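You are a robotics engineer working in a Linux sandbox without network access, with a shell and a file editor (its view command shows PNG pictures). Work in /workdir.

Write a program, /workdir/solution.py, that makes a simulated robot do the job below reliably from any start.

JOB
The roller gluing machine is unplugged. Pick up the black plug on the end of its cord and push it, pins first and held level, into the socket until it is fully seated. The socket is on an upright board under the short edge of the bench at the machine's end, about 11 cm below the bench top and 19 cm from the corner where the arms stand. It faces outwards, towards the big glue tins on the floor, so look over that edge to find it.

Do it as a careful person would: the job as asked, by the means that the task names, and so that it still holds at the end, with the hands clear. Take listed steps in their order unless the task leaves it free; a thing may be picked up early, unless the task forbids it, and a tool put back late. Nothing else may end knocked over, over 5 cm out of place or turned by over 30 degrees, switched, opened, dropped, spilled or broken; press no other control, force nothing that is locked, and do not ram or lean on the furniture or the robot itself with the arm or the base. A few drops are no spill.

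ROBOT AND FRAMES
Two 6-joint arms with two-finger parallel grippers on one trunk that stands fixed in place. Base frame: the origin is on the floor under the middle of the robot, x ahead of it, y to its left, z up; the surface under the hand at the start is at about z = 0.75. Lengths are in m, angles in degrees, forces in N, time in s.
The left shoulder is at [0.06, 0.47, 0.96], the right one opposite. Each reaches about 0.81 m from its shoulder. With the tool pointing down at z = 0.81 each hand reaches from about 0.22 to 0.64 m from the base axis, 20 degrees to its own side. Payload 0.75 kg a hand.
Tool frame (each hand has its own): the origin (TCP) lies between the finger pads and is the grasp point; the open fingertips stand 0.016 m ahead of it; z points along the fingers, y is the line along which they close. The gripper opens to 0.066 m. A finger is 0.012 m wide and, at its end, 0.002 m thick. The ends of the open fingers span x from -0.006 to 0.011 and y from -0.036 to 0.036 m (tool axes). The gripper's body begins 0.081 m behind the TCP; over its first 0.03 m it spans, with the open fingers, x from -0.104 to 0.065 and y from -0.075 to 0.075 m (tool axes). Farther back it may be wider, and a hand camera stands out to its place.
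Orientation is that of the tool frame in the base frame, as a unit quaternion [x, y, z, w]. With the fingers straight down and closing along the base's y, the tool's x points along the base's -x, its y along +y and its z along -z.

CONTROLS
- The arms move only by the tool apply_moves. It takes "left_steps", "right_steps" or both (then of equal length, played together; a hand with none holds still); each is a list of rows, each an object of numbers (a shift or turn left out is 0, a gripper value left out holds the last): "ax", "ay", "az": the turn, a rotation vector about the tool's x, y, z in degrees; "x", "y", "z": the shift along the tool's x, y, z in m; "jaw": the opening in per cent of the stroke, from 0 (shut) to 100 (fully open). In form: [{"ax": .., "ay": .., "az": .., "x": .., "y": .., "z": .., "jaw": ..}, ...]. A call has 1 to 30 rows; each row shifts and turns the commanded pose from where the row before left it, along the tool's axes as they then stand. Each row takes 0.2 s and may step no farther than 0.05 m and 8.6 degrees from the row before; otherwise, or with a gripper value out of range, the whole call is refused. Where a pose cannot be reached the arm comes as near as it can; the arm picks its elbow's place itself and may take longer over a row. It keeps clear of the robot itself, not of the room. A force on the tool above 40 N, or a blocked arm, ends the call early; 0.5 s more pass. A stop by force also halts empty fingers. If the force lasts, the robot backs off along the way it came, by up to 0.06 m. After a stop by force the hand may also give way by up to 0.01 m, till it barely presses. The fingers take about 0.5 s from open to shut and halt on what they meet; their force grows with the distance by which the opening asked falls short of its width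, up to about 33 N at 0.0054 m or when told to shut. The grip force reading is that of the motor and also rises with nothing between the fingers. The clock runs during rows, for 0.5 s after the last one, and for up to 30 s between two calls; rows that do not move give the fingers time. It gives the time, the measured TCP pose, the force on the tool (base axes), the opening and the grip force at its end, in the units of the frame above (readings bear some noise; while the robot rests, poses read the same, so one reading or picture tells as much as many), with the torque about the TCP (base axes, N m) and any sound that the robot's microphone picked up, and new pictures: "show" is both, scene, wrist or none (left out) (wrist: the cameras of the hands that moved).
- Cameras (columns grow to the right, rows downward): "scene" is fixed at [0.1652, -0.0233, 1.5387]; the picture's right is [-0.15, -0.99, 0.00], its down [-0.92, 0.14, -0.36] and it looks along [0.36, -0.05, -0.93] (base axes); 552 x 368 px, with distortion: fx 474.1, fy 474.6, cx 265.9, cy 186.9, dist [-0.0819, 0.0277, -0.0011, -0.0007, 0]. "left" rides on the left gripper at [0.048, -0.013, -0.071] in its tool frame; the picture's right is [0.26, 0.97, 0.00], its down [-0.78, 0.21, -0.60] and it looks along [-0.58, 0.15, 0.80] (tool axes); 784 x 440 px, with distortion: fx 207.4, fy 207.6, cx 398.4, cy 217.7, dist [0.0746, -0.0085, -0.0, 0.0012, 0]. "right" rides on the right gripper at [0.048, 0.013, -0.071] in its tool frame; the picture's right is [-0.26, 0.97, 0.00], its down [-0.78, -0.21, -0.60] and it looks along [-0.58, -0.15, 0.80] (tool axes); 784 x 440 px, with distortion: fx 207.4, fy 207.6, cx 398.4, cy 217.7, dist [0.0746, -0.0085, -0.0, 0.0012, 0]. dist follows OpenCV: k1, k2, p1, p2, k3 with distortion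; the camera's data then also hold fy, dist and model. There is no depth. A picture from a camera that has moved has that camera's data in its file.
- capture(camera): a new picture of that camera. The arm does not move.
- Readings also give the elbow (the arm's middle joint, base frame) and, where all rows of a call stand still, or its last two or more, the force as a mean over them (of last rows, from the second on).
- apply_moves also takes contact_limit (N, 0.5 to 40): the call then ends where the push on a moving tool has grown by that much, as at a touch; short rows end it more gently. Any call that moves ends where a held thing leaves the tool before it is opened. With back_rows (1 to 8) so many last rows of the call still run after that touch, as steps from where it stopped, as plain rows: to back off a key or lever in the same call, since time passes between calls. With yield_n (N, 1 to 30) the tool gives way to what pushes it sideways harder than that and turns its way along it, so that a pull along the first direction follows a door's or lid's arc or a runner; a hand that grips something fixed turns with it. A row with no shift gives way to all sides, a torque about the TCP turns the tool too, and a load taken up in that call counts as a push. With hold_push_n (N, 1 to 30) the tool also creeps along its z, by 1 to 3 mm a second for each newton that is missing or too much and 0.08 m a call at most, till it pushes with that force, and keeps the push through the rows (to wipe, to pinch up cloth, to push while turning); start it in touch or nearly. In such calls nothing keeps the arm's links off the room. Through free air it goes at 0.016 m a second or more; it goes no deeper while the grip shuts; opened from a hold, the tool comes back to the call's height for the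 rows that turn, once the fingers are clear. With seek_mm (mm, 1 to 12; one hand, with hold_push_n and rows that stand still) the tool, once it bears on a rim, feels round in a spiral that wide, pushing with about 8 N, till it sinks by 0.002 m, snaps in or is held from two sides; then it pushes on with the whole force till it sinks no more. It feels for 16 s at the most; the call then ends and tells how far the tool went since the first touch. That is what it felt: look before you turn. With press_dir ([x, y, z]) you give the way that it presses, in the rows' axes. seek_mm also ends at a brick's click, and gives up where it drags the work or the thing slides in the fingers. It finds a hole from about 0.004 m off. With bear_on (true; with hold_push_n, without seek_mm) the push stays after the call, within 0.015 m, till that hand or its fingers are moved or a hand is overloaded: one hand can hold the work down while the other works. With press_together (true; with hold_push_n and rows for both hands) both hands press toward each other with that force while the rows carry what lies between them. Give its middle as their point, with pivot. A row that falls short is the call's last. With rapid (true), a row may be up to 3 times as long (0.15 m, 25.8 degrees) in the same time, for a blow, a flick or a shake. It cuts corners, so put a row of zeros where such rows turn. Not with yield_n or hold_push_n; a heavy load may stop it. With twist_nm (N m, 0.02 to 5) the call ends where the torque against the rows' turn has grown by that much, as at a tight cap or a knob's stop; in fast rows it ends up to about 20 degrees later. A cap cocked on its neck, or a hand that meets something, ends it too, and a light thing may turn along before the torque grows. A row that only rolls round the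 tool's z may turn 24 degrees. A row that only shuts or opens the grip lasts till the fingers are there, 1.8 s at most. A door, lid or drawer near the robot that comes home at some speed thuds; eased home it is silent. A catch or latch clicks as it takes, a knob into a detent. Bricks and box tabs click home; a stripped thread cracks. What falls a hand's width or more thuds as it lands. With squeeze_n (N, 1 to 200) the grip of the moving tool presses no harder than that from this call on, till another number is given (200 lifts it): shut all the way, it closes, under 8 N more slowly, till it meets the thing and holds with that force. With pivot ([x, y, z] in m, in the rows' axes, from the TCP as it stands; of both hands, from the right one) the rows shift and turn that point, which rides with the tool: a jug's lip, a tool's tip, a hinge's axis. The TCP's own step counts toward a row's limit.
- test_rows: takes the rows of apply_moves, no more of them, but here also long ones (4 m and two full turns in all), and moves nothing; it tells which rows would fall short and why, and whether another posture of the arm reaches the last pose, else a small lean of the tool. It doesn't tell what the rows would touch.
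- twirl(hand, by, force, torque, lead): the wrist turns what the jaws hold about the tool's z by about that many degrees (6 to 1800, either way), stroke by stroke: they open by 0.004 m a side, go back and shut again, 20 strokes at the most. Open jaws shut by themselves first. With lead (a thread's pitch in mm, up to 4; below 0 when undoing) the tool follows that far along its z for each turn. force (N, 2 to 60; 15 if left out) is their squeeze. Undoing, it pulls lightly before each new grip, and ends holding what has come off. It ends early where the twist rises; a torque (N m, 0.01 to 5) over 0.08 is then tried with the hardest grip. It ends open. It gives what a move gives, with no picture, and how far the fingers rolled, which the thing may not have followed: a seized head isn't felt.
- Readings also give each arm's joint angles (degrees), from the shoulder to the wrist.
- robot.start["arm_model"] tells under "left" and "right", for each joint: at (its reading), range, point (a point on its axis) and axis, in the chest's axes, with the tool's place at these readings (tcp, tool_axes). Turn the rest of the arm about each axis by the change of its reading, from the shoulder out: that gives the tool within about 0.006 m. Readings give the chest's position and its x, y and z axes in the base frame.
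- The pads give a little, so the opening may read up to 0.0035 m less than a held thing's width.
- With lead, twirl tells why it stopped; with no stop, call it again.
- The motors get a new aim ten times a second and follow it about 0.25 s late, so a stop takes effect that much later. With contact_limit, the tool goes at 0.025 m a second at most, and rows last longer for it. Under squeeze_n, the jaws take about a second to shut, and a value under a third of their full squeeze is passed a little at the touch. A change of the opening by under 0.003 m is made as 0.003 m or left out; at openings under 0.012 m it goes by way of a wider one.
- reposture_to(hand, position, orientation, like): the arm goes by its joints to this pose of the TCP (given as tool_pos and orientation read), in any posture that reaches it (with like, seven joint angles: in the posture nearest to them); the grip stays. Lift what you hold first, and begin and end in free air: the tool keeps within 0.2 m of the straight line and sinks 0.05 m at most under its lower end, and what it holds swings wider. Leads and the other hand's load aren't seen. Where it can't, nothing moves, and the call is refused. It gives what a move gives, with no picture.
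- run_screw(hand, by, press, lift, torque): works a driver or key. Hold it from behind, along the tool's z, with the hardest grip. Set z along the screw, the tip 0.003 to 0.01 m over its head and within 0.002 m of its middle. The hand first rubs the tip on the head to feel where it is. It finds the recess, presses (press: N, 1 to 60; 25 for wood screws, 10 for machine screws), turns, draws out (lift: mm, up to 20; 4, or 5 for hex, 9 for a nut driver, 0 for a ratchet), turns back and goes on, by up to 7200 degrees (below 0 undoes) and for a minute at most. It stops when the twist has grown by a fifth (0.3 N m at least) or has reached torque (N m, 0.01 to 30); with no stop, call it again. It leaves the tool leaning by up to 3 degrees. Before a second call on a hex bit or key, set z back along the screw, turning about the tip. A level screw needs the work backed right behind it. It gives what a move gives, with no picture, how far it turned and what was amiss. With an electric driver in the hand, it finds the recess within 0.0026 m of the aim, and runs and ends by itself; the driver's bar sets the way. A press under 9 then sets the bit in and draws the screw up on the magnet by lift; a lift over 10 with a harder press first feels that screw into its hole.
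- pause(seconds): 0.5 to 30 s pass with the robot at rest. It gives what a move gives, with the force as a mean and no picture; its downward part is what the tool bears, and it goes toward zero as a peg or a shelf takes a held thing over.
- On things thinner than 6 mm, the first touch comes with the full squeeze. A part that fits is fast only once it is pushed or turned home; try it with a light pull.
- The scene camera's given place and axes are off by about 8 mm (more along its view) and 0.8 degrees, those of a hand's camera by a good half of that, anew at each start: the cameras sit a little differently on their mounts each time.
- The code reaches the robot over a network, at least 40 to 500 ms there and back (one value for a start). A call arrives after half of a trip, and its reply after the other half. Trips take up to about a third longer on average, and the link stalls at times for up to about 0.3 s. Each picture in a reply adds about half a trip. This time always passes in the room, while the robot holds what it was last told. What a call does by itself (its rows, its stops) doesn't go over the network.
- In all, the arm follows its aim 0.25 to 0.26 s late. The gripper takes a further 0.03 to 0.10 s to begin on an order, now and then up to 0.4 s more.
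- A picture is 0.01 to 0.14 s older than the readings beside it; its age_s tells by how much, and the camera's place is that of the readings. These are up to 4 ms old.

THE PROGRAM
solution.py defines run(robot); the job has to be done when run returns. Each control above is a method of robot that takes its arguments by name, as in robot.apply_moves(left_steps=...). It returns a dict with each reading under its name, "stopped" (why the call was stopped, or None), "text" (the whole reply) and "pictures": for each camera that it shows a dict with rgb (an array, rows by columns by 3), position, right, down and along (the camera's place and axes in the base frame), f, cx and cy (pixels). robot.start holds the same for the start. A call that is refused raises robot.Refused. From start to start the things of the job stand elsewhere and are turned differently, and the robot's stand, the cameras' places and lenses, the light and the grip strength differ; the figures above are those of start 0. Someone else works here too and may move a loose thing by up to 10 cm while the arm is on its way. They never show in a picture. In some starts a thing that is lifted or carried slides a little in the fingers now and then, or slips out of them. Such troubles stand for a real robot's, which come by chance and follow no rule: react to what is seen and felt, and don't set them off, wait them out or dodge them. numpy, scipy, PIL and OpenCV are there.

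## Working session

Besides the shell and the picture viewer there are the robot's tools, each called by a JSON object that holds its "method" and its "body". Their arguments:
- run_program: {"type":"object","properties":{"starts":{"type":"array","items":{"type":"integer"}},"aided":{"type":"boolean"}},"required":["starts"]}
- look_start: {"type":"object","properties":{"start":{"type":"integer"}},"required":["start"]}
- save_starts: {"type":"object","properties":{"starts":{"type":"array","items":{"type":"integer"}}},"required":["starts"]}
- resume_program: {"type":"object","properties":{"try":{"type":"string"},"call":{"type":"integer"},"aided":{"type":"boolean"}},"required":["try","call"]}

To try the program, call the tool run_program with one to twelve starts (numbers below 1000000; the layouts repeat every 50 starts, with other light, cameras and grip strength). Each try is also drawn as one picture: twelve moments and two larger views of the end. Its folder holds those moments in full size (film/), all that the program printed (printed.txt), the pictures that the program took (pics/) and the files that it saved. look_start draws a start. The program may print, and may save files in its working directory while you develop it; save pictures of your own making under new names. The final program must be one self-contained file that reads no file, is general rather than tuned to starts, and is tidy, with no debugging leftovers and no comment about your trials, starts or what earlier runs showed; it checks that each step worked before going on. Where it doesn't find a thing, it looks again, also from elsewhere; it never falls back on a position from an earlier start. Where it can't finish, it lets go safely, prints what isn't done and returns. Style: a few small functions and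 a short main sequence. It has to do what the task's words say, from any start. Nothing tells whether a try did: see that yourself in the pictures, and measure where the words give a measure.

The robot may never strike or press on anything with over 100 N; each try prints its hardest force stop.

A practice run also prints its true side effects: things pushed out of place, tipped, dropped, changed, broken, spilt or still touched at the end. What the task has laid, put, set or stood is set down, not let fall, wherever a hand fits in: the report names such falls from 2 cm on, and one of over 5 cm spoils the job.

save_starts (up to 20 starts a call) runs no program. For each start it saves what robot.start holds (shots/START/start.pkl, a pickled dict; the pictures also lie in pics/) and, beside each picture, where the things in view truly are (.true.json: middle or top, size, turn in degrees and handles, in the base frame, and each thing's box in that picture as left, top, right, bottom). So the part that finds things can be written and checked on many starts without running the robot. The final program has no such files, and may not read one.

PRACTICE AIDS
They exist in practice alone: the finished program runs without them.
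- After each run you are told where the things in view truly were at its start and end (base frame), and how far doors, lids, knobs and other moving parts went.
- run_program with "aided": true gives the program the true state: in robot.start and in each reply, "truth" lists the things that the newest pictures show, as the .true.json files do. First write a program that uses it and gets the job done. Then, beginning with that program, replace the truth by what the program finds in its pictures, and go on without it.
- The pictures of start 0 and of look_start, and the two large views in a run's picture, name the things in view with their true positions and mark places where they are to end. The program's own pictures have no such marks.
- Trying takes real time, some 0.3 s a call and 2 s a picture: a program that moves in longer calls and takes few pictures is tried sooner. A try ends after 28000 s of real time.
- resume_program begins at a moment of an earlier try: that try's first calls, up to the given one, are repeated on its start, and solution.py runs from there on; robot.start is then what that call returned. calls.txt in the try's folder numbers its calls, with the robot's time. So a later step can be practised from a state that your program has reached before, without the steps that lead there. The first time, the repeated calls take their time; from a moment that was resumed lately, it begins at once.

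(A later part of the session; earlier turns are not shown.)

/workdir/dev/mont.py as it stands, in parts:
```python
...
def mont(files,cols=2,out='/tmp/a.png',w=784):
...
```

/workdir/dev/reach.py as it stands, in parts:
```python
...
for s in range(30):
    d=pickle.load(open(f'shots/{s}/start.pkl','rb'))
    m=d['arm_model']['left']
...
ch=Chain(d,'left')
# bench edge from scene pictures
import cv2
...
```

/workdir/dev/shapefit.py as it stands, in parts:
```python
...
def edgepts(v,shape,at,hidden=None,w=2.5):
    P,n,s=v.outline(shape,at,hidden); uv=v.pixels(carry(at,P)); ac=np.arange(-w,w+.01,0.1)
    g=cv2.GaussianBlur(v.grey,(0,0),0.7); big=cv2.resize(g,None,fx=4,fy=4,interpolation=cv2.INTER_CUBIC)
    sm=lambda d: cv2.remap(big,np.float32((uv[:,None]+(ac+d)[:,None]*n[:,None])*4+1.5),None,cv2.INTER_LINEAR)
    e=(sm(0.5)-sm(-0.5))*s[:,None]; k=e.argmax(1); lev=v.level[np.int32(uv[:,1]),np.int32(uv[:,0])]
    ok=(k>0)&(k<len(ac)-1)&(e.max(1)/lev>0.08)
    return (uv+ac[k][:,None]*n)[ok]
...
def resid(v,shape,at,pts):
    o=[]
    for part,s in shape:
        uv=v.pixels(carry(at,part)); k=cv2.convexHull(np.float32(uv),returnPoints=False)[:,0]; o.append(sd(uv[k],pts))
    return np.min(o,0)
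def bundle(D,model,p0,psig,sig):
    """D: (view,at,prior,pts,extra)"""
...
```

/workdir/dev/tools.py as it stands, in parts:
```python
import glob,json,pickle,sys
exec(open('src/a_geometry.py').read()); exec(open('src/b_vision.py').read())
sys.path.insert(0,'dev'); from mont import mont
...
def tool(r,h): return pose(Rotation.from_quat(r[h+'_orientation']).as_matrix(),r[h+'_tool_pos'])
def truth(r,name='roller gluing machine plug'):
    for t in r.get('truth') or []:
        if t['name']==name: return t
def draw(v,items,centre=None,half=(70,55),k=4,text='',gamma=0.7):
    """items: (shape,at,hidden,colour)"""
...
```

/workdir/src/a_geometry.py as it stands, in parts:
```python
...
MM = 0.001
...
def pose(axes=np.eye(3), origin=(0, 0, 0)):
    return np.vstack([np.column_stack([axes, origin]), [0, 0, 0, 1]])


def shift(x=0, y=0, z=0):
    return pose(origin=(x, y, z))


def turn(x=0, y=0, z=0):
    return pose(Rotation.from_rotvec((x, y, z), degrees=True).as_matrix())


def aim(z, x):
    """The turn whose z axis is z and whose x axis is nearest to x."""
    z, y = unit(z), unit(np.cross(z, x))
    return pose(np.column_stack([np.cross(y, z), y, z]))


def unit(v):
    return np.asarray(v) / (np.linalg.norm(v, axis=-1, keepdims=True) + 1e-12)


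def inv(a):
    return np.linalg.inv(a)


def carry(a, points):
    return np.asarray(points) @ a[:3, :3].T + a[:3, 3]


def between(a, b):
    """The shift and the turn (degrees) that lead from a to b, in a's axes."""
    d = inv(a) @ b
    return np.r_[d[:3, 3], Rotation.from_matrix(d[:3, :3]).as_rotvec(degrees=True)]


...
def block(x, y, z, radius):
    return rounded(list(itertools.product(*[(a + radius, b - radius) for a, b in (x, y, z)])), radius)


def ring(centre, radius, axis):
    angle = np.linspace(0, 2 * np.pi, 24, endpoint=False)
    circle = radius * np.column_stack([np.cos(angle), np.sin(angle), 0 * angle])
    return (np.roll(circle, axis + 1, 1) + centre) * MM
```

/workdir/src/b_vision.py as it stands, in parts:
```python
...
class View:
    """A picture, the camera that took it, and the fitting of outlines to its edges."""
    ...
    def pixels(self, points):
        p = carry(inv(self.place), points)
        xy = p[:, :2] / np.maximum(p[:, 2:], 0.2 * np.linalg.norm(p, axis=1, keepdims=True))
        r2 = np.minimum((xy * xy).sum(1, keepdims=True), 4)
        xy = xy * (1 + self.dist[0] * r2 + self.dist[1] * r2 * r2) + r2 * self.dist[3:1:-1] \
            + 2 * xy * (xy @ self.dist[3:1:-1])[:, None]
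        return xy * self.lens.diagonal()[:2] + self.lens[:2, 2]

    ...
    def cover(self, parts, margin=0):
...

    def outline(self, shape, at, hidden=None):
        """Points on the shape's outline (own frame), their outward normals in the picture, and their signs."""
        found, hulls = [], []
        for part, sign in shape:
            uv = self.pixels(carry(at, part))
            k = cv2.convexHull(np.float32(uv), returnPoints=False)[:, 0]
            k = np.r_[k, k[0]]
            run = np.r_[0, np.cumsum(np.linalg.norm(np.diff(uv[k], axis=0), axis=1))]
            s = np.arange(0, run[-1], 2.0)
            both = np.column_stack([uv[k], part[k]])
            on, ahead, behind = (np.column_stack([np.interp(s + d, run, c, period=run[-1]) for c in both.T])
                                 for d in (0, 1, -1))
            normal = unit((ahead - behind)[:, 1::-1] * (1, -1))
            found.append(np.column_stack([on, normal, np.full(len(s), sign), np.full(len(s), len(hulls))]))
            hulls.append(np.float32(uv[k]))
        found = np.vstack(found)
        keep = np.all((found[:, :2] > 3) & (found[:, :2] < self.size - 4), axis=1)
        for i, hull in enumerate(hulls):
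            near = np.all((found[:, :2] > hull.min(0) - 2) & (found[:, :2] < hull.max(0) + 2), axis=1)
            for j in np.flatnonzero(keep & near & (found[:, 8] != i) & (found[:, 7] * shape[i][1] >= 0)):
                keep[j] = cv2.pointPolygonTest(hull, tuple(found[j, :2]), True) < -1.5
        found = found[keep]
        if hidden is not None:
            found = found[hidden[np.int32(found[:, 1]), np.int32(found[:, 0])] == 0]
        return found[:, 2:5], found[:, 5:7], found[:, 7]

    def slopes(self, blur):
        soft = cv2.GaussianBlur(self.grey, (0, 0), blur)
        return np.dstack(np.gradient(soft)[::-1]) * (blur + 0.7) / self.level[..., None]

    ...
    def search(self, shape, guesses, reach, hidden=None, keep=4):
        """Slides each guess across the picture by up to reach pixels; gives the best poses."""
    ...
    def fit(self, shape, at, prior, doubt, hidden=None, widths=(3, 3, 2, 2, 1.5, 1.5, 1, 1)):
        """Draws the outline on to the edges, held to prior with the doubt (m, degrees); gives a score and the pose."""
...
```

View /tmp/a.png

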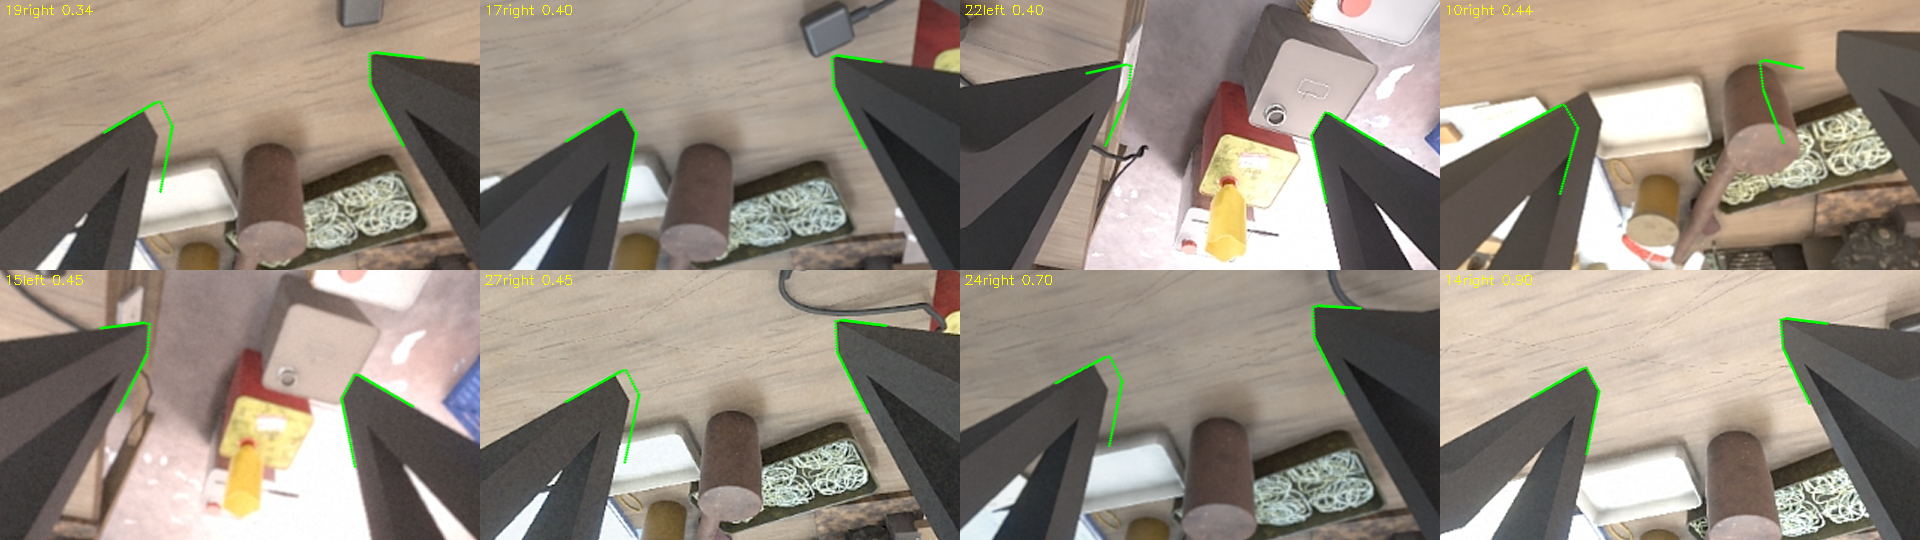

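```bash
cd /workdir; python - <<'E'
s=open('src/b_vision.py').read()
a=s.index('    def outline('); b=s.index('    def slopes(')
s=s[:a]+'''    def outline(self, shape, at, hidden=None):
        """Points on the shape's outline (own frame), their outward normals in the picture, and their signs."""
        found, hulls = [], []
        for part, sign in shape:
            uv = self.pixels(carry(at, part))
            k = cv2.convexHull(np.float32(uv), returnPoints=False)[:, 0]
            hulls.append(uv[k])
            if sign is not None:
                k = np.r_[k, k[0]]
                run = np.r_[0, np.cumsum(np.linalg.norm(np.diff(uv[k], axis=0), axis=1))]
                s = np.arange(0, run[-1], 2.0)
                on, ahead, behind = (np.column_stack([np.interp((s + d) % run[-1], run, c)
                                                      for c in np.column_stack([uv[k], part[k]]).T])
                                     for d in (0, 1, -1))
                normal = unit((ahead - behind)[:, 1::-1] * (1, -1))
                found.append(np.column_stack([on, normal, np.full(len(s), sign), np.full(len(s), len(hulls) - 1)]))
        found = np.vstack(found)
        found = found[np.all((found[:, :2] > 3) & (found[:, :2] < self.size - 4), axis=1)]
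        for i, hull in enumerate(hulls):
            sides = unit((np.roll(hull, -1, 0) - hull)[:, ::-1] * (1, -1))
            outside = (found[:, :2] @ sides.T - (hull * sides).sum(1)).max(1) > 1.5
            found = found[outside | (found[:, 8] == i) | (found[:, 7] * (shape[i][1] or 0) < 0)]
        if hidden is not None:
            found = found[hidden[np.int32(found[:, 1]), np.int32(found[:, 0])] == 0]
        return found[:, 2:5], found[:, 5:7], found[:, 7]

'''+s[b:]
open('src/b_vision.py','w').write(s)
s=open('dev/shapefit.py').read()
s=s.replace("    for part,s in shape:\n        uv","    for part,s in shape:\n        if s is None: continue\n        uv")
open('dev/shapefit.py','w').write(s)
E
cat > /tmp/t3.py <<'E'
exec(open('dev/shapefit.py').read())
def wedge(p,w,z0,z1):
    tip=np.array(p[:4]); base=np.array(p[4:8]); out=[]
    for s in (1,-1):
        P=[]
        for z in (z0,z1):
            x0,x1,y0,y1=tip+(base-tip)*(p[8]-z)/(p[8]+30)
            P+=[(x,s*(w+y),z) for x in (x0,x1) for y in (y0,y1)]
        out.append(np.array(P)*MM)
    return out
model=lambda p,w:[(a,1) for a in wedge(p,w,p[8],-25)]+[(a,None) for a in wedge(p,w,-24,-25)]
p0=np.array([-4,7,0,2,-16.3,16,2.7,15.9,16.0])
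V=[]
for s in range(30):
    d=pickle.load(open(f'shots/{s}/start.pkl','rb'))
    for h in ('left','right'): V.append((View(d['pictures'][h]),tool(d,h),d[h+'_width']*500,f'{s}{h}'))
p=p0
for it in range(4):
    D=[];I=[];sc=[]
    for v,T,w,name in V:
        m=model(p,w); ray=unit(T[:3,3]-v.place[:3,3])
        c=v.search(m,[shift(*ray*z)@T for z in np.arange(-.012,.0121,.002)],36,keep=3)
        s,F=max([v.fit(m,g,T,[0.005]*3+[0.5]*3) for g in c],key=lambda a:a[0]); sc.append(s)
        D.append((v,F,T,edgepts(v,m,F),w)); I.append(draw(v,[(m,F,None,(0,255,0))],centre=(392,220),half=(160,90),k=1.5,text=name+' %.2f'%s))
    print(np.round(np.sort(sc),2))
    p,out=bundle(D,model,p,np.array([3]*3+[0.01]+[3]*4+[0.01]),np.array([0.003]*3+[0.4]*3))
    e=np.array([between(d[2],T) for d,T in zip(D,out)]); print(e.mean(0)*([1000]*3+[1]*3),e.std(0)*([1000]*3+[1]*3))
mont([I[i] for i in np.argsort(sc)[[0,1,2,3,4,5,30,59]]],4,w=480)
E
time python /tmp/t3.py
```

```text
[0.62 0.66 0.66 0.67 0.68 0.68 0.68 0.73 0.73 0.73 0.73 0.74 0.74 0.74 0.74 0.74 0.75 0.75 0.75 0.75 0.75 0.75 0.76 0.76 0.76 0.76 0.76 0.76 0.77 0.77 0.77 0.77 0.77 0.77 0.77 0.77 0.77 0.78 0.78
 0.78 0.78 0.78 0.78 0.79 0.79 0.79 0.8  0.8  0.8  0.8  0.8  0.8  0.8  0.81 0.82 0.82 0.82 0.83 0.83 0.83]
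params [ -6.62   3.47   0.33   2.   -22.02  13.15   4.26  20.3   16.  ] median |r| 0.109
[4.4598 0.392  0.4585 0.104  0.0219 0.0935] [3.2464 2.9243 4.8519 0.2609 0.2625 0.3669]
[0.74 0.74 0.76 0.78 0.79 0.81 0.82 0.83 0.83 0.84 0.85 0.85 0.86 0.86 0.86 0.87 0.87 0.87 0.87 0.87 0.88 0.88 0.88 0.88 0.88 0.89 0.89 0.89 0.89 0.89 0.89 0.89 0.9  0.9  0.9  0.9  0.9  0.9  0.9
 0.9  0.9  0.9  0.9  0.9  0.91 0.91 0.91 0.91 0.91 0.91 0.91 0.92 0.92 0.92 0.92 0.93 0.93 0.93 0.93 0.94]
params [ -8.03   2.08   0.35   2.   -23.68  11.71   4.44  20.62  16.  ] median |r| 0.111
[5.8326 0.343  0.4312 0.1098 0.0446 0.0962] [3.3531 3.1235 5.0558 0.2684 0.2653 0.4642]
[0.74 0.74 0.76 0.78 0.79 0.8  0.81 0.82 0.84 0.84 0.85 0.85 0.86 0.86 0.87 0.87 0.87 0.87 0.87 0.88 0.88 0.88 0.88 0.88 0.89 0.89 0.89 0.89 0.89 0.89 0.89 0.89 0.89 0.9  0.9  0.9  0.9  0.9  0.9
 0.9  0.9  0.9  0.9  0.91 0.91 0.91 0.91 0.91 0.91 0.91 0.91 0.92 0.92 0.92 0.92 0.93 0.93 0.93 0.93 0.94]
params [ -8.61   1.5    0.35   2.   -24.26  11.15   4.43  20.58  16.  ] median |r| 0.111
[6.375  0.2771 0.5478 0.1026 0.0447 0.0681] [3.3373 2.9635 4.847  0.2644 0.2659 0.4134]
[0.74 0.76 0.78 0.79 0.81 0.81 0.82 0.82 0.84 0.85 0.85 0.86 0.86 0.87 0.87 0.87 0.87 0.87 0.88 0.88 0.88 0.88 0.88 0.88 0.88 0.89 0.89 0.89 0.89 0.89 0.89 0.89 0.89 0.9  0.9  0.9  0.9  0.9  0.9
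 0.9  0.9  0.9  0.9  0.91 0.91 0.91 0.91 0.91 0.91 0.91 0.91 0.92 0.92 0.92 0.92 0.93 0.93 0.93 0.93 0.94]
params [ -8.88   1.22   0.35   1.99 -24.37  10.94   4.35  20.38  16.  ] median |r| 0.112
[6.6726 0.284  0.4989 0.1009 0.0447 0.0582] [3.2135 2.9007 4.8589 0.2714 0.2702 0.392 ]
real	1m30.385s
user	1m58.393s
sys	0m3.046s
```

View /tmp/a.png

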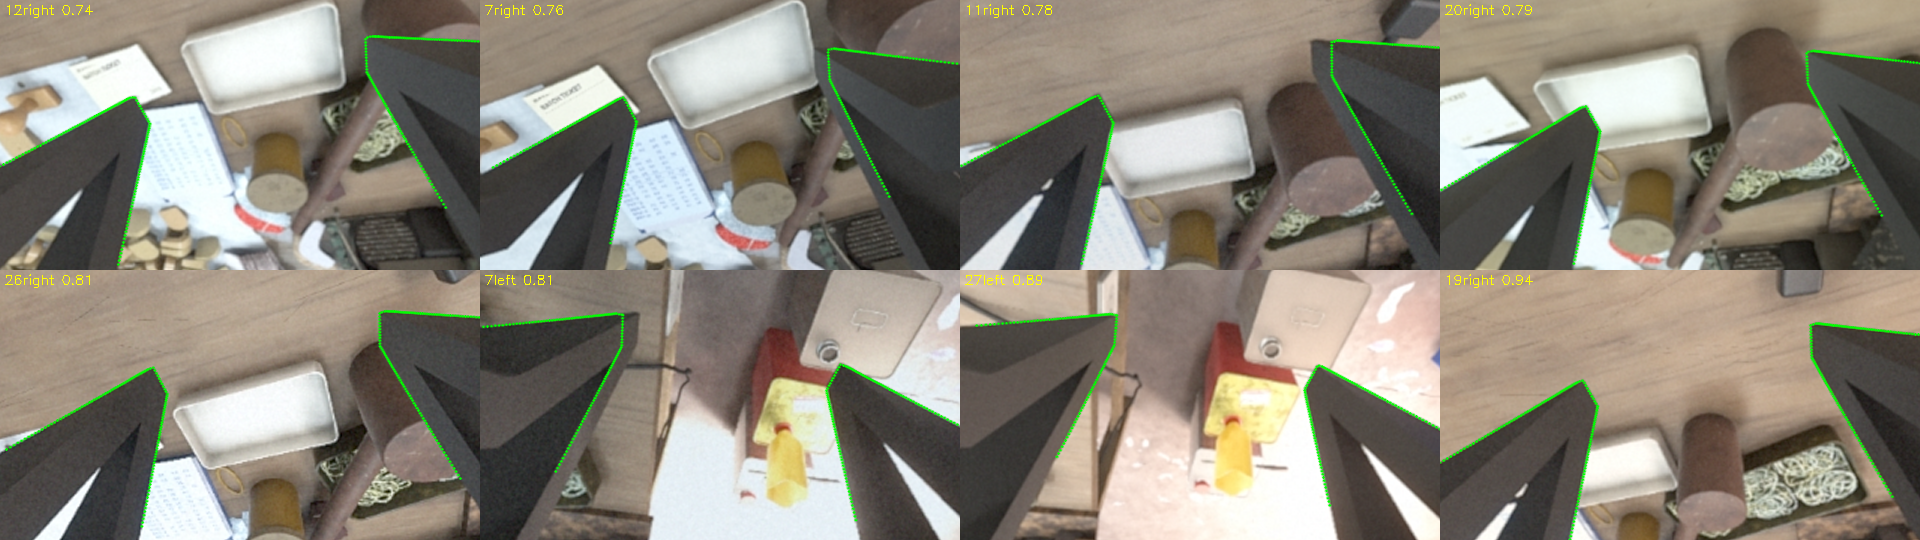

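```bash
cd /workdir; cat >> src/a_geometry.py <<'E'


def fingers(width, front, back, margin=0):
    """The two wedges of a gripper between two depths (mm) along the tool's z."""
    tip, root = np.array([-2.2, 7.9, 0.35, 2.0]), np.array([-17.7, 17.6, 4.35, 20.4])
    cuts = [(tip + (root - tip) * (16 - z) / 46 + margin * np.array([-1, 1, -1, 1]), z) for z in (front, back)]
    return [np.array([(x, side * (width / 2 / MM + y), z) for cut, z in cuts for x in cut[:2] for y in cut[2:]]) * MM
            for side in (1, -1)]
E
cat > /tmp/t4.py <<'E'
exec(open('dev/tools.py').read())
import time
I=[];sc=[];E=[];M={}
for s in range(30):
    d=pickle.load(open(f'shots/{s}/start.pkl','rb'))
    for h in ('left','right'):
        v,T,w,name=View(d['pictures'][h]),tool(d,h),d[h+'_width'],f'{s}{h}'
        m=[(a,1) for a in fingers(w,16,-25)]+[(a,None) for a in fingers(w,-24,-25)]; ray=unit(T[:3,3]-v.place[:3,3])
        c=v.search(m,[shift(*ray*z)@T for z in np.arange(-.02,.0201,.002)],44,keep=6)
        a,F=max([v.fit(m,g,T,[0.006]*3+[0.4]*3) for g in c],key=lambda a:a[0]); sc.append(a); E.append(between(T,F)); M[s,h]=inv(F)@v.place
        I.append(draw(v,[(m,F,None,(0,255,0))],centre=(392,220),half=(160,90),k=1.5,text=name+' %.2f'%a))
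pickle.dump(M,open('dev/mounts.pkl','wb'))
E=np.array(E)*([1000]*3+[1]*3); print(np.round(np.sort(sc),2)); print(E.mean(0),E.std(0),np.abs(E).max(0))
mont([I[i] for i in np.argsort(sc)[:8]],4,w=480)
E
time python /tmp/t4.py
cat > /tmp/t2.py <<'E'
exec(open('dev/tools.py').read())
def model(r=6,br=5.6,bl=36.5,sx=18,sy=20,sz=12,br2=None,bz=0):
    return [(block((-sx,sx),(-sy,sy),(-sz,sz),r),1),(np.vstack([ring((0,y,bz),q,1) for y,q in ((-18,br),(-bl,br2 or br))]),1)]
D=[]
for run in sorted(glob.glob('runs/00[47]_*')):
    log=pickle.load(open(run+'/log.pkl','rb'))
    for tag,r in log[1:]:
        if 'right' in r.get('pictures',{}) and truth(r) and r['right_width']>0.06 and tag in('above','half','at'):
            t=truth(r); v=View(r['pictures']['right'])
            T=shift(*t['centre'])@turn(z=t['yaw'])@turn(x=t['tilt'])@shift(z=0.0095)
            c=v.search(model(),[shift(z=z)@T@turn(z=y) for y in (-8,0,8) for z in (-.01,-.005,0,.005,.01)],60,keep=4)
            s,F=max([v.fit(model(),g,T,[0.02]*3+[5,4,10]) for g in c],key=lambda a:a[0])
            if s>0.6: D.append((v,F,T))
print(len(D))
def ev(**k):
    m=model(**k); R=[v.fit(m,F,T,[0.02]*3+[5,4,10],widths=(1.5,1,1)) for v,F,T in D]
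    print(k,'%.4f'%np.mean([a[0] for a in R]))
for r in (5,5.5,6,6.5,7,8): ev(r=r)
for r in (5.2,5.4,5.6,5.8,6): ev(br=r)
for r in (35,36,37,38,39): ev(bl=r)
for r in (-1,1): ev(bz=r)
for r in (11,13): ev(sz=r)
for r in (17.7,18.3): ev(sx=r)
E
python /tmp/t2.py
```

```text
[0.76 0.78 0.78 0.79 0.82 0.83 0.83 0.83 0.85 0.85 0.86 0.86 0.86 0.87 0.87 0.87 0.87 0.87 0.87 0.88 0.88 0.88 0.88 0.88 0.88 0.89 0.89 0.89 0.89 0.89 0.89 0.89 0.89 0.89 0.89 0.9  0.9  0.9  0.9
 0.9  0.9  0.9  0.9  0.91 0.91 0.91 0.91 0.91 0.91 0.91 0.91 0.92 0.92 0.92 0.92 0.93 0.93 0.93 0.93 0.93]
[ 0.0374  0.3768  0.4562  0.0119 -0.002   0.0624] [3.3818 3.1961 5.4477 0.1599 0.1716 0.3294] [ 7.7578  9.3935 12.79    0.4442  0.5047  1.2778]
21
{'r': 5} 0.7874
{'r': 5.5} 0.7949
{'r': 6} 0.7964
{'r': 6.5} 0.7939
{'r': 7} 0.7779
{'r': 8} 0.7315
{'br': 5.2} 0.7891
{'br': 5.4} 0.7963
{'br': 5.6} 0.7964
{'br': 5.8} 0.7915
{'br': 6} 0.7814
{'bl': 35} 0.8020
{'bl': 36} 0.8010
{'bl': 37} 0.7933
{'bl': 38} 0.7865
{'bl': 39} 0.7787
{'bz': -1} 0.7912
{'bz': 1} 0.7951
{'sz': 11} 0.7742
{'sz': 13} 0.7891
{'sx': 17.7} 0.7846
{'sx': 18.3} 0.7896
real	0m18.928s
user	0m19.454s
sys	0m0.615s
```

View /tmp/a.png

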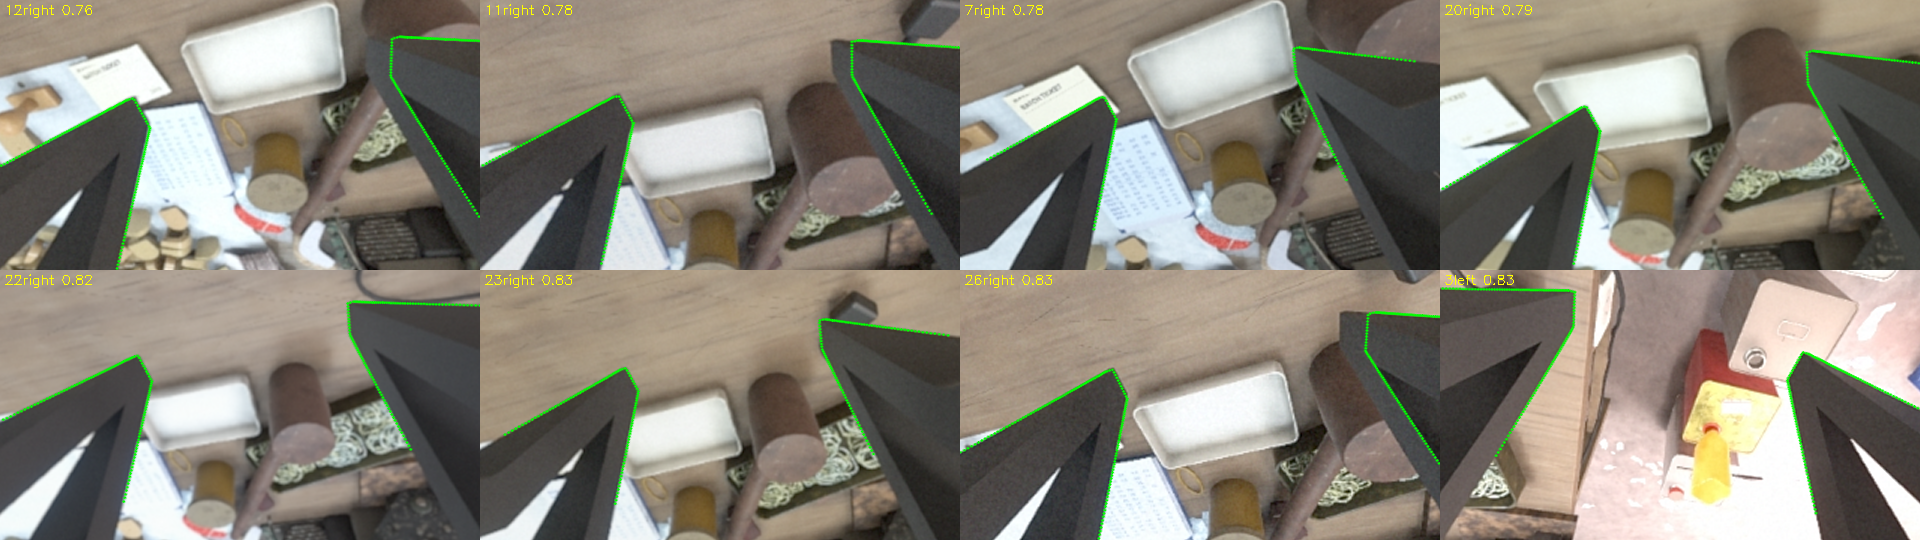

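```bash
cd /workdir; cat > /tmp/t5.py <<'E'
exec(open('dev/tools.py').read())
def model(h=42,t=8,r=3,hr=2.75,dz=0,hz=0):
    return [(block((-h,h),(-h,h),(-t,0),r),-1)]+[(ring((x,dz,hz),hr,2),1) for x in (-9.5,9.5)]
M=pickle.load(open('dev/mounts.pkl','rb'))
D=[];I=[]
for run in ['006_start0','006_start1','007_start5','007_start7','007_start13','007_start16','007_start26','008_start18','015_start17']:
    log=pickle.load(open('runs/'+run+'/log.pkl','rb')); st=int(run.split('start')[1]); n=0
    for tag,r in log[1:]:
        if 'left' in r.get('pictures',{}) and truth(r,'socket'):
            t=truth(r,'socket'); T0=tool(r,'left'); v=View(r['pictures']['left'],T0@M[st,'left'])
            T=shift(*t['centre'])@shift(y=0.011)@turn(z=180)@turn(x=90)
            if v.place[1,3]-T[1,3]<0.02 or v.place[2,3]>0.9: continue
            hid=v.cover([carry(T0,a) for a in fingers(r['left_width'],16,-60)],3); ray=unit(T[:3,3]-v.place[:3,3])
            c=v.search(model(),[shift(*ray*z)@T@turn(y=y) for y in (-5,0,5) for z in np.arange(-.02,.021,.005)],60,hid,keep=5)
            s,F=max([v.fit(model(),g,T,[0.02]*3+[5,5,5],hid) for g in c],key=lambda a:a[0])
            print(run,tag,'%.2f'%s,between(T,F)*([1000]*3+[1]*3))
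            if s>0.55: D.append((v,F,T,hid))
            k=0.12/np.linalg.norm(T[:3,3]-v.place[:3,3]); I.append(draw(v,[(model(),F,hid,(0,255,0))],half=(130*k,100*k),k=1.5/k,text=run+' %.2f'%s))
mont(I[:20],5,w=390)
def ev(**k):
    m=model(**k); R=[v.fit(m,F,T,[0.02]*3+[5,5,5],hid,widths=(2,1.5,1,1)) for v,F,T,hid in D]
    print(k,'%.4f'%np.mean([a[0] for a in R]))
for a in (40,41,42,43): ev(h=a)
for a in (6,7,9,10,12): ev(t=a)
for a in (1,2,4): ev(r=a)
for a in (2.4,2.6,3): ev(hr=a)
for a in (-1,1): ev(hz=a)
E
python /tmp/t5.py
```

```text
006_start0  0.92 [  9.8784 -17.2194   2.3238  -3.4574  -1.0504  -2.7136]
006_start0  0.92 [ 10.141  -15.8084   1.6721  -3.4396  -0.808   -2.8525]
006_start0  0.92 [  9.3207 -16.2048   3.1475  -3.4441  -0.8858  -2.7965]
006_start1  0.84 [ 9.3084  0.8585 -3.4009 -0.4395 -0.7383  1.1518]
006_start1  0.84 [ 7.2326 -0.1302 -3.3248 -0.4876 -1.05    1.2393]
006_start1  0.86 [ 8.143   0.4266 -2.763  -0.5722 -1.3     1.099 ]
008_start18  0.75 [ -9.9703 -17.4846   3.2214   3.7105   2.5604   2.1785]
008_start18  0.90 [-24.6309  14.8072   4.2308   2.2321   5.0793   0.4922]
008_start18  0.94 [-20.2248   8.4595   7.9941   2.8327   5.2623   0.4055]
008_start18  0.89 [-17.6083   8.9468   8.0321   2.9257   4.9669   0.7856]
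008_start18  0.85 [-16.8267  10.6284   6.2371   2.3636   4.894    0.8088]
008_start18  0.86 [-17.5999   9.8872   6.9836   2.1831   4.969    0.8515]Traceback (most recent call last):
  File "/tmp/t5.py", line 15, in <module>
    s,F=max([v.fit(model(),g,T,[0.02]*3+[5,5,5],hid) for g in c],key=lambda a:a[0])
        ~~~^^^^^^^^^^^^^^^^^^^^^^^^^^^^^^^^^^^^^^^^^^^^^^^^^^^^^^^^^^^^^^^^^^^^^^^^
ValueError: max() iterable argument is empty
```

View /tmp/a.png

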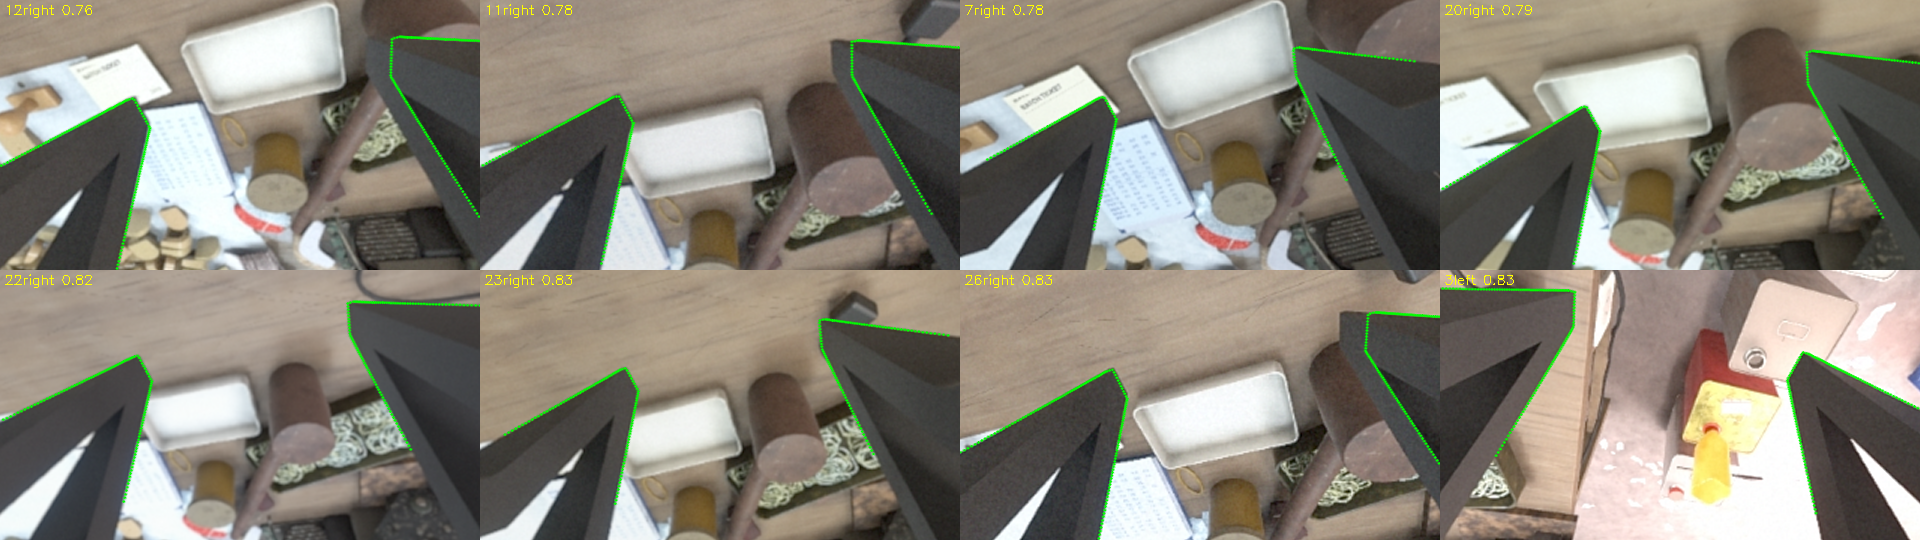

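```bash
cd /workdir; sed -i 's/^            s,F=max(\[v.fit(model(),g,T/            if not c: continue\n&/' /tmp/t5.py; python /tmp/t5.py | tail -24
```

```text
008_start18  0.85 [-16.8267  10.6284   6.2371   2.3636   4.894    0.8088]
008_start18  0.86 [-17.5999   9.8872   6.9836   2.1831   4.969    0.8515]
015_start17  0.84 [-16.8656   4.0417   4.8118  -0.064    3.119   -1.077 ]
015_start17  0.88 [-12.238    0.6142   5.7417   0.772    3.1399  -0.9714]
015_start17  0.71 [-13.7312  -3.5615  -1.6078  -4.2781   2.3345   0.0546]
015_start17  0.76 [-13.7358  -2.8431  -0.8617  -2.4077   2.1665  -0.14  ]
015_start17  0.76 [-13.7435  -2.8505  -0.8745  -2.4191   2.1717  -0.1493]
{'h': 40} 0.8277
{'h': 41} 0.8486
{'h': 42} 0.8481
{'h': 43} 0.8455
{'t': 6} 0.8195
{'t': 7} 0.8385
{'t': 9} 0.8567
{'t': 10} 0.8490
{'t': 12} 0.8014
{'r': 1} 0.8404
{'r': 2} 0.8461
{'r': 4} 0.8499
{'hr': 2.4} 0.8455
{'hr': 2.6} 0.8485
{'hr': 3} 0.8418
{'hz': -1} 0.8244
{'hz': 1} 0.8523
```

View /tmp/a.png

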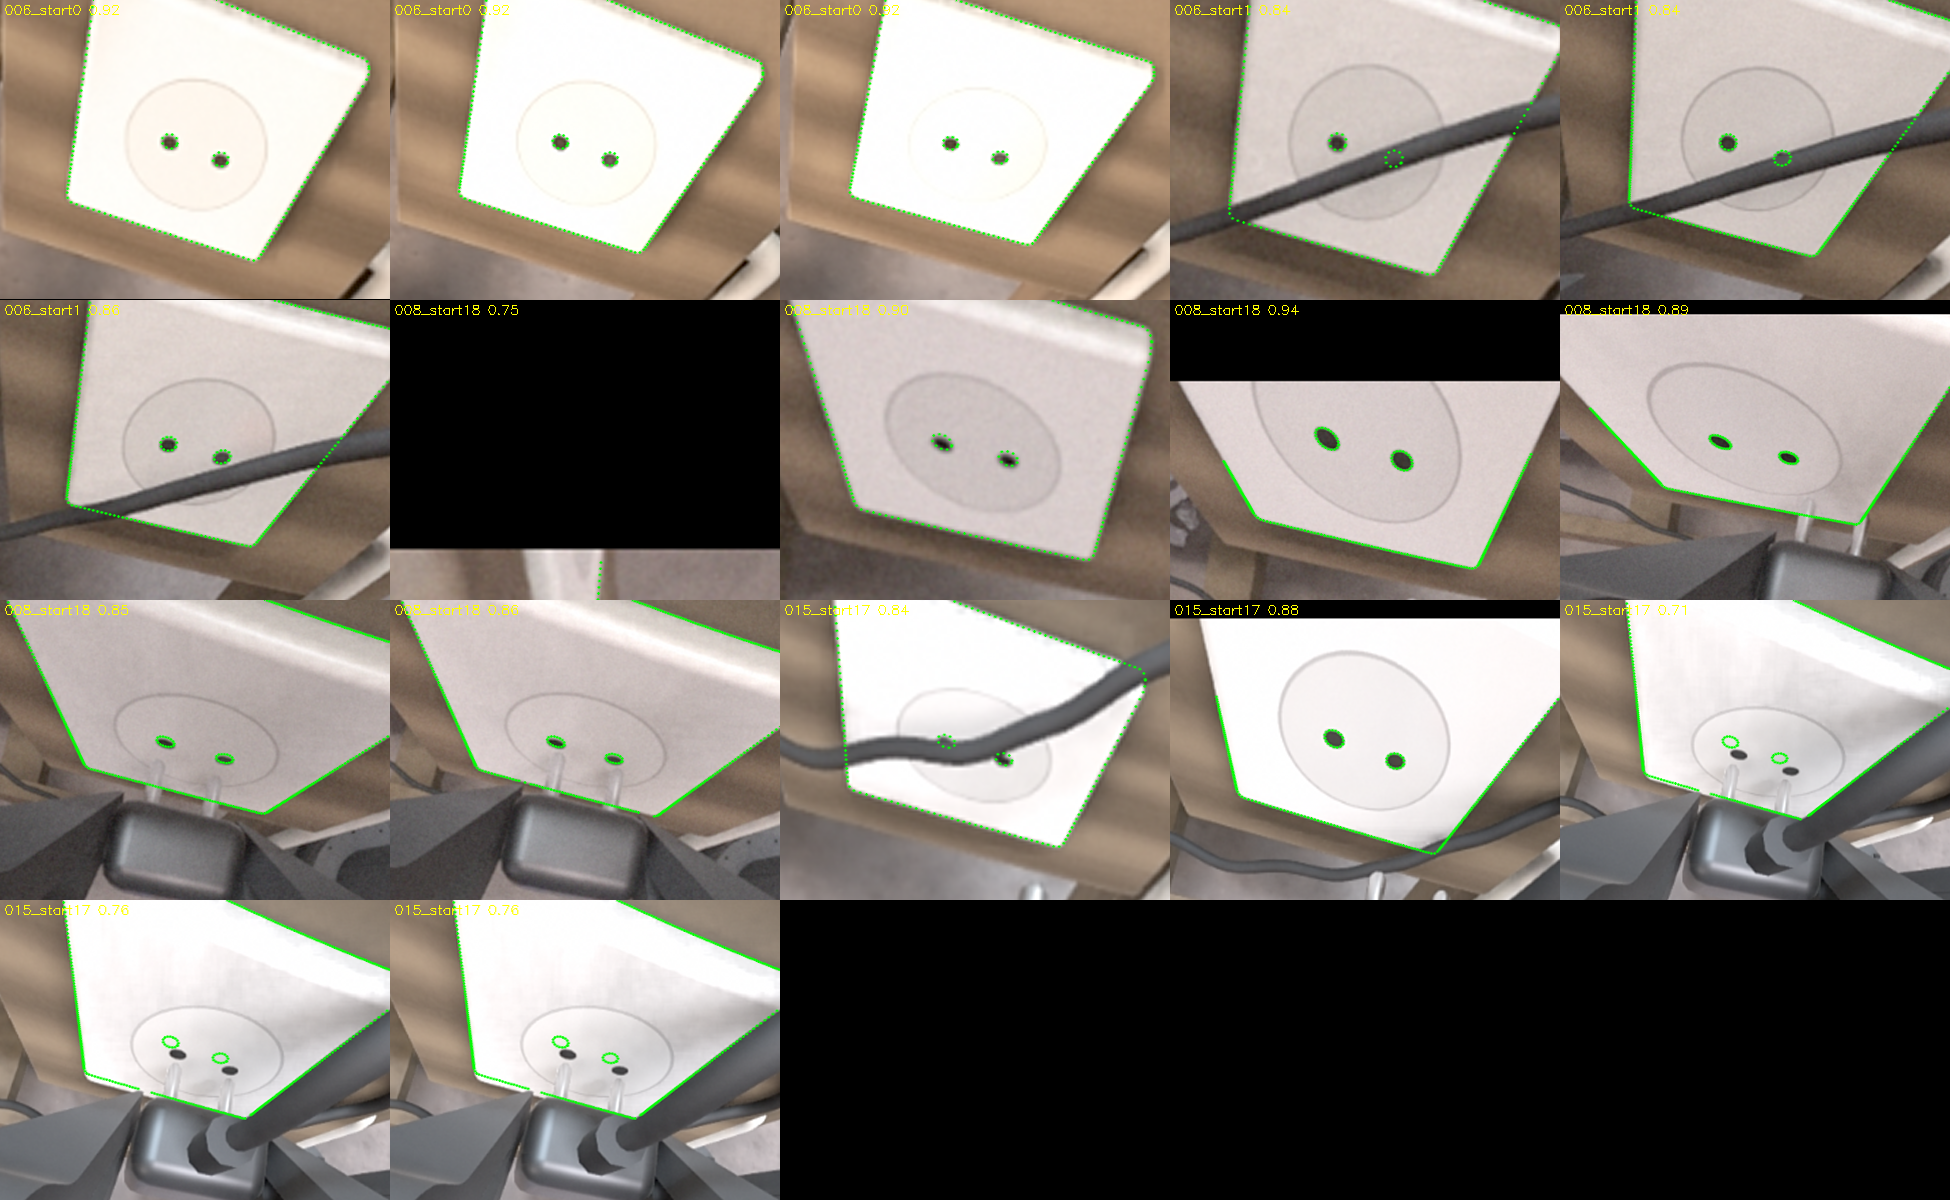

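```bash
cd /workdir; cat > src/c_arm.py <<'E'


# ---------------------------------------------------------------- moving

STIFFNESS = np.array([2.8, 3.2, 4.0, 1.5, 2.0, 1.0])    # N m for each degree that a joint is off its aim
SAG = np.array([0, 0.75, 0, 0, 0, 0])                   # degrees by which a joint rests beyond its aim
FRICTION = np.array([0.2, 1.25, 0.55, 0.3, 0.3, 0.2])   # degrees of aim that pass before a joint follows
JOINTS = [0, 1, 3, 4, 5, 6]


class Chain:
    """The kinematics of one arm."""

    def __init__(self, start, side):
        model = start["arm_model"][side]
        chest = pose(np.transpose(start["chest axes"]), start["chest position"])
        self.zero = np.array(model["at"])[JOINTS]
        self.low, self.high = np.array(model["range"])[JOINTS].T
        self.axes = unit(np.array(model["axis"])[JOINTS] @ chest[:3, :3].T)
        self.points = carry(chest, model["point"])[JOINTS]
        self.end = chest @ pose(Rotation.from_matrix(np.transpose(model["tool_axes"])).as_matrix(), model["tcp"])

    def forward(self, joints):
        """The tool's pose and the Jacobian."""
        link, axes, points = np.eye(4), [], []
        spins = Rotation.from_rotvec(self.axes * (joints - self.zero)[:, None], degrees=True).as_matrix()
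        for axis, point, spin in zip(self.axes, self.points, spins):
            axes.append(link[:3, :3] @ axis)
            points.append(carry(link, point))
            link = link @ pose(spin, point - spin @ point)
        tool = link @ self.end
        return tool, np.vstack([np.cross(axes, tool[:3, 3] - points).T, np.transpose(axes)])

    def solve(self, goal, joints):
        """The joints near the given ones that put the tool at goal, or None."""
        for _ in range(60):
            tool, jac = self.forward(joints)
            miss = np.r_[goal[:3, 3] - tool[:3, 3], Rotation.from_matrix(goal[:3, :3] @ tool[:3, :3].T).as_rotvec()]
            if np.abs(miss).max() < 1e-5:
                return joints
            step = np.degrees(np.linalg.solve(jac.T @ jac + 1e-5 * np.eye(6), jac.T @ miss))
            joints = joints + step * min(1, 20 / np.abs(step).max())
            joints[2] = max(joints[2], 3)
        return None

    def postures(self, goal):
        """All elbow-up postures for goal within the joints' ranges."""
        heading = np.degrees(np.arctan2(*(goal[:3, 3] - self.points[0])[1::-1]))
        here = np.degrees(np.arctan2(*(self.end[:3, 3] - self.points[0])[1::-1]))
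        first = self.solve(goal, np.array([self.zero[0] + self.axes[0, 2] * (heading - here), 40, 70, 0, 50, 0]))
        if first is None:
            return []
        both = [first, first * (1, 1, 1, 1, -1, 1) + (0, 0, 0, 180, 0, 180)]
        both = [(joints + 180) % 360 - 180 for joints in both]
        return [joints for joints in both if np.all((self.low < joints) & (joints < self.high))]
E
cat >> dev/tools.py <<'E'
exec(open('src/c_arm.py').read())
E
cat > dev/hand.py <<'E'
exec(open('dev/tools.py').read())
from scipy.spatial import cKDTree
def frustum(a,b):
    a=np.array(a);b=np.array(b);P=[]
    for t in np.linspace(0,1,int(abs(a[4]-b[4])/0.004)+2):
        x0,x1,y0,y1,z=a+(b-a)*t
        X,Y=np.meshgrid(np.linspace(x0,x1,int(abs(x1-x0)/0.004)+2),np.linspace(y0,y1,int(abs(y1-y0)/0.004)+2))
        P.append(np.c_[X.ravel(),Y.ravel(),np.full(X.size,z)])
    return np.vstack(P)
def box(x0,x1,y0,y1,z0,z1): return frustum((x0,x1,y0,y1,z0),(x0,x1,y0,y1,z1))
def hand(h,w):
    parts={}
    for s in (1,-1):
        parts[f'f{s}']=np.vstack([frustum((-0.0022,0.008,s*w,s*(w+0.002),0.016),(-0.018,0.018,s*(w+0.004),s*(w+0.02),-0.03)),frustum((-0.018,0.018,s*(w+0.004),s*(w+0.02),-0.03),(-0.03,0.026,s*(w+0.005),s*(w+0.028),-0.07)),box(-0.018,0.018,s*(w+0.005),s*(w+0.028),-0.07,-0.095)])
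    parts['rail']=box(-0.022,0.022,-0.075,0.075,-0.081,-0.12)
    parts['motor']=box(-0.025,0.025,-0.025,0.025,-0.12,-0.22)
    c=-0.013 if h=='left' else 0.013
    parts['cube']=np.vstack([box(0.04,0.065,c-0.012,c+0.012,-0.067,-0.092),box(0.02,0.05,c-0.004,c+0.004,-0.085,-0.10)])
    parts['housing']=np.vstack([box(-0.104,-0.05,-0.025,0.025,-0.095,-0.15),box(-0.06,-0.02,-0.018,0.018,-0.11,-0.15)])
    return np.vstack(list(parts.values())),np.concatenate([[k]*len(v) for k,v in parts.items()])
def clear(L,TL,R,TR,skip=0.0):
    ka=L[0][:,2]<-skip; kb=R[0][:,2]<-skip
    d,i=cKDTree(carry(TR,R[0][kb])).query(carry(TL,L[0][ka])); j=d.argmin()
    return round(d[j]*1000),L[1][ka][j],R[1][kb][i[j]]
def GR(lam,cam,y=0.004): return shift(0,y,-0.006)@turn(x=-lam)@aim((0,0,-1),(0,cam,0))@shift(-0.003,0,-0.016)
def GL(e,A):
    E,a=np.radians([e,A]); return shift(0,-0.0235,0)@aim((np.cos(E)*np.sin(a),np.sin(E),-np.cos(E)*np.cos(a)),(0,1,0))@shift(-0.0079,0,-0.016)
if __name__=='__main__':
    print(GR(20,1)[:3,2])
    L=hand('left',0.014); R=hand('right',0.018); Ro=hand('right',0.026)
    for e,A in ((30,43),(35,43),(45,30),(55,30),(55,43),(35,60),(45,20)):
        print(e,A,' | '.join('%2d %-7s %-7s %2d'%(*clear(L,GL(e,A),R,GR(lam,cam),0.02),clear(L,GL(e,A),Ro,GR(lam,cam),-1)[0]) for lam in (0,15,30) for cam in (1,-1)))
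E
python dev/hand.py
```

```text
[ 0.     -0.342  -0.9397]
30 43  0 rail    housing  0 |  0 f1      cube     0 |  1 rail    housing  1 | 16 f1      cube    16 | 37 rail    housing 27 | 42 f1      cube    27
35 43  0 rail    housing  0 |  1 f1      cube     1 |  7 rail    housing  7 | 22 f1      cube    22 | 45 rail    housing 27 | 49 f1      cube    27
45 30  1 rail    housing  1 |  8 f1      cube     8 | 25 rail    housing 25 | 27 cube    cube    26 | 54 f1      f1      26 | 44 cube    cube    26
55 30  5 rail    housing  5 | 20 cube    cube    20 | 42 rail    housing 25 | 35 cube    cube    26 | 58 f1      f1      26 | 58 cube    cube    26
55 43  2 rail    housing  2 | 19 f1      cube    19 | 38 rail    housing 26 | 45 f1      cube    27 | 59 f1      f-1     28 | 63 f1      f1      28
35 60  4 rail    housing  4 | 15 f1      cube    15 | 23 rail    housing 23 | 32 f1      cube    29 | 46 f1      f-1     29 | 50 f1      f1      29
45 20  1 rail    housing  1 |  4 cube    cube     4 | 23 cube    housing 23 | 13 cube    cube    13 | 46 cube    housing 25 | 35 cube    cube    26
```

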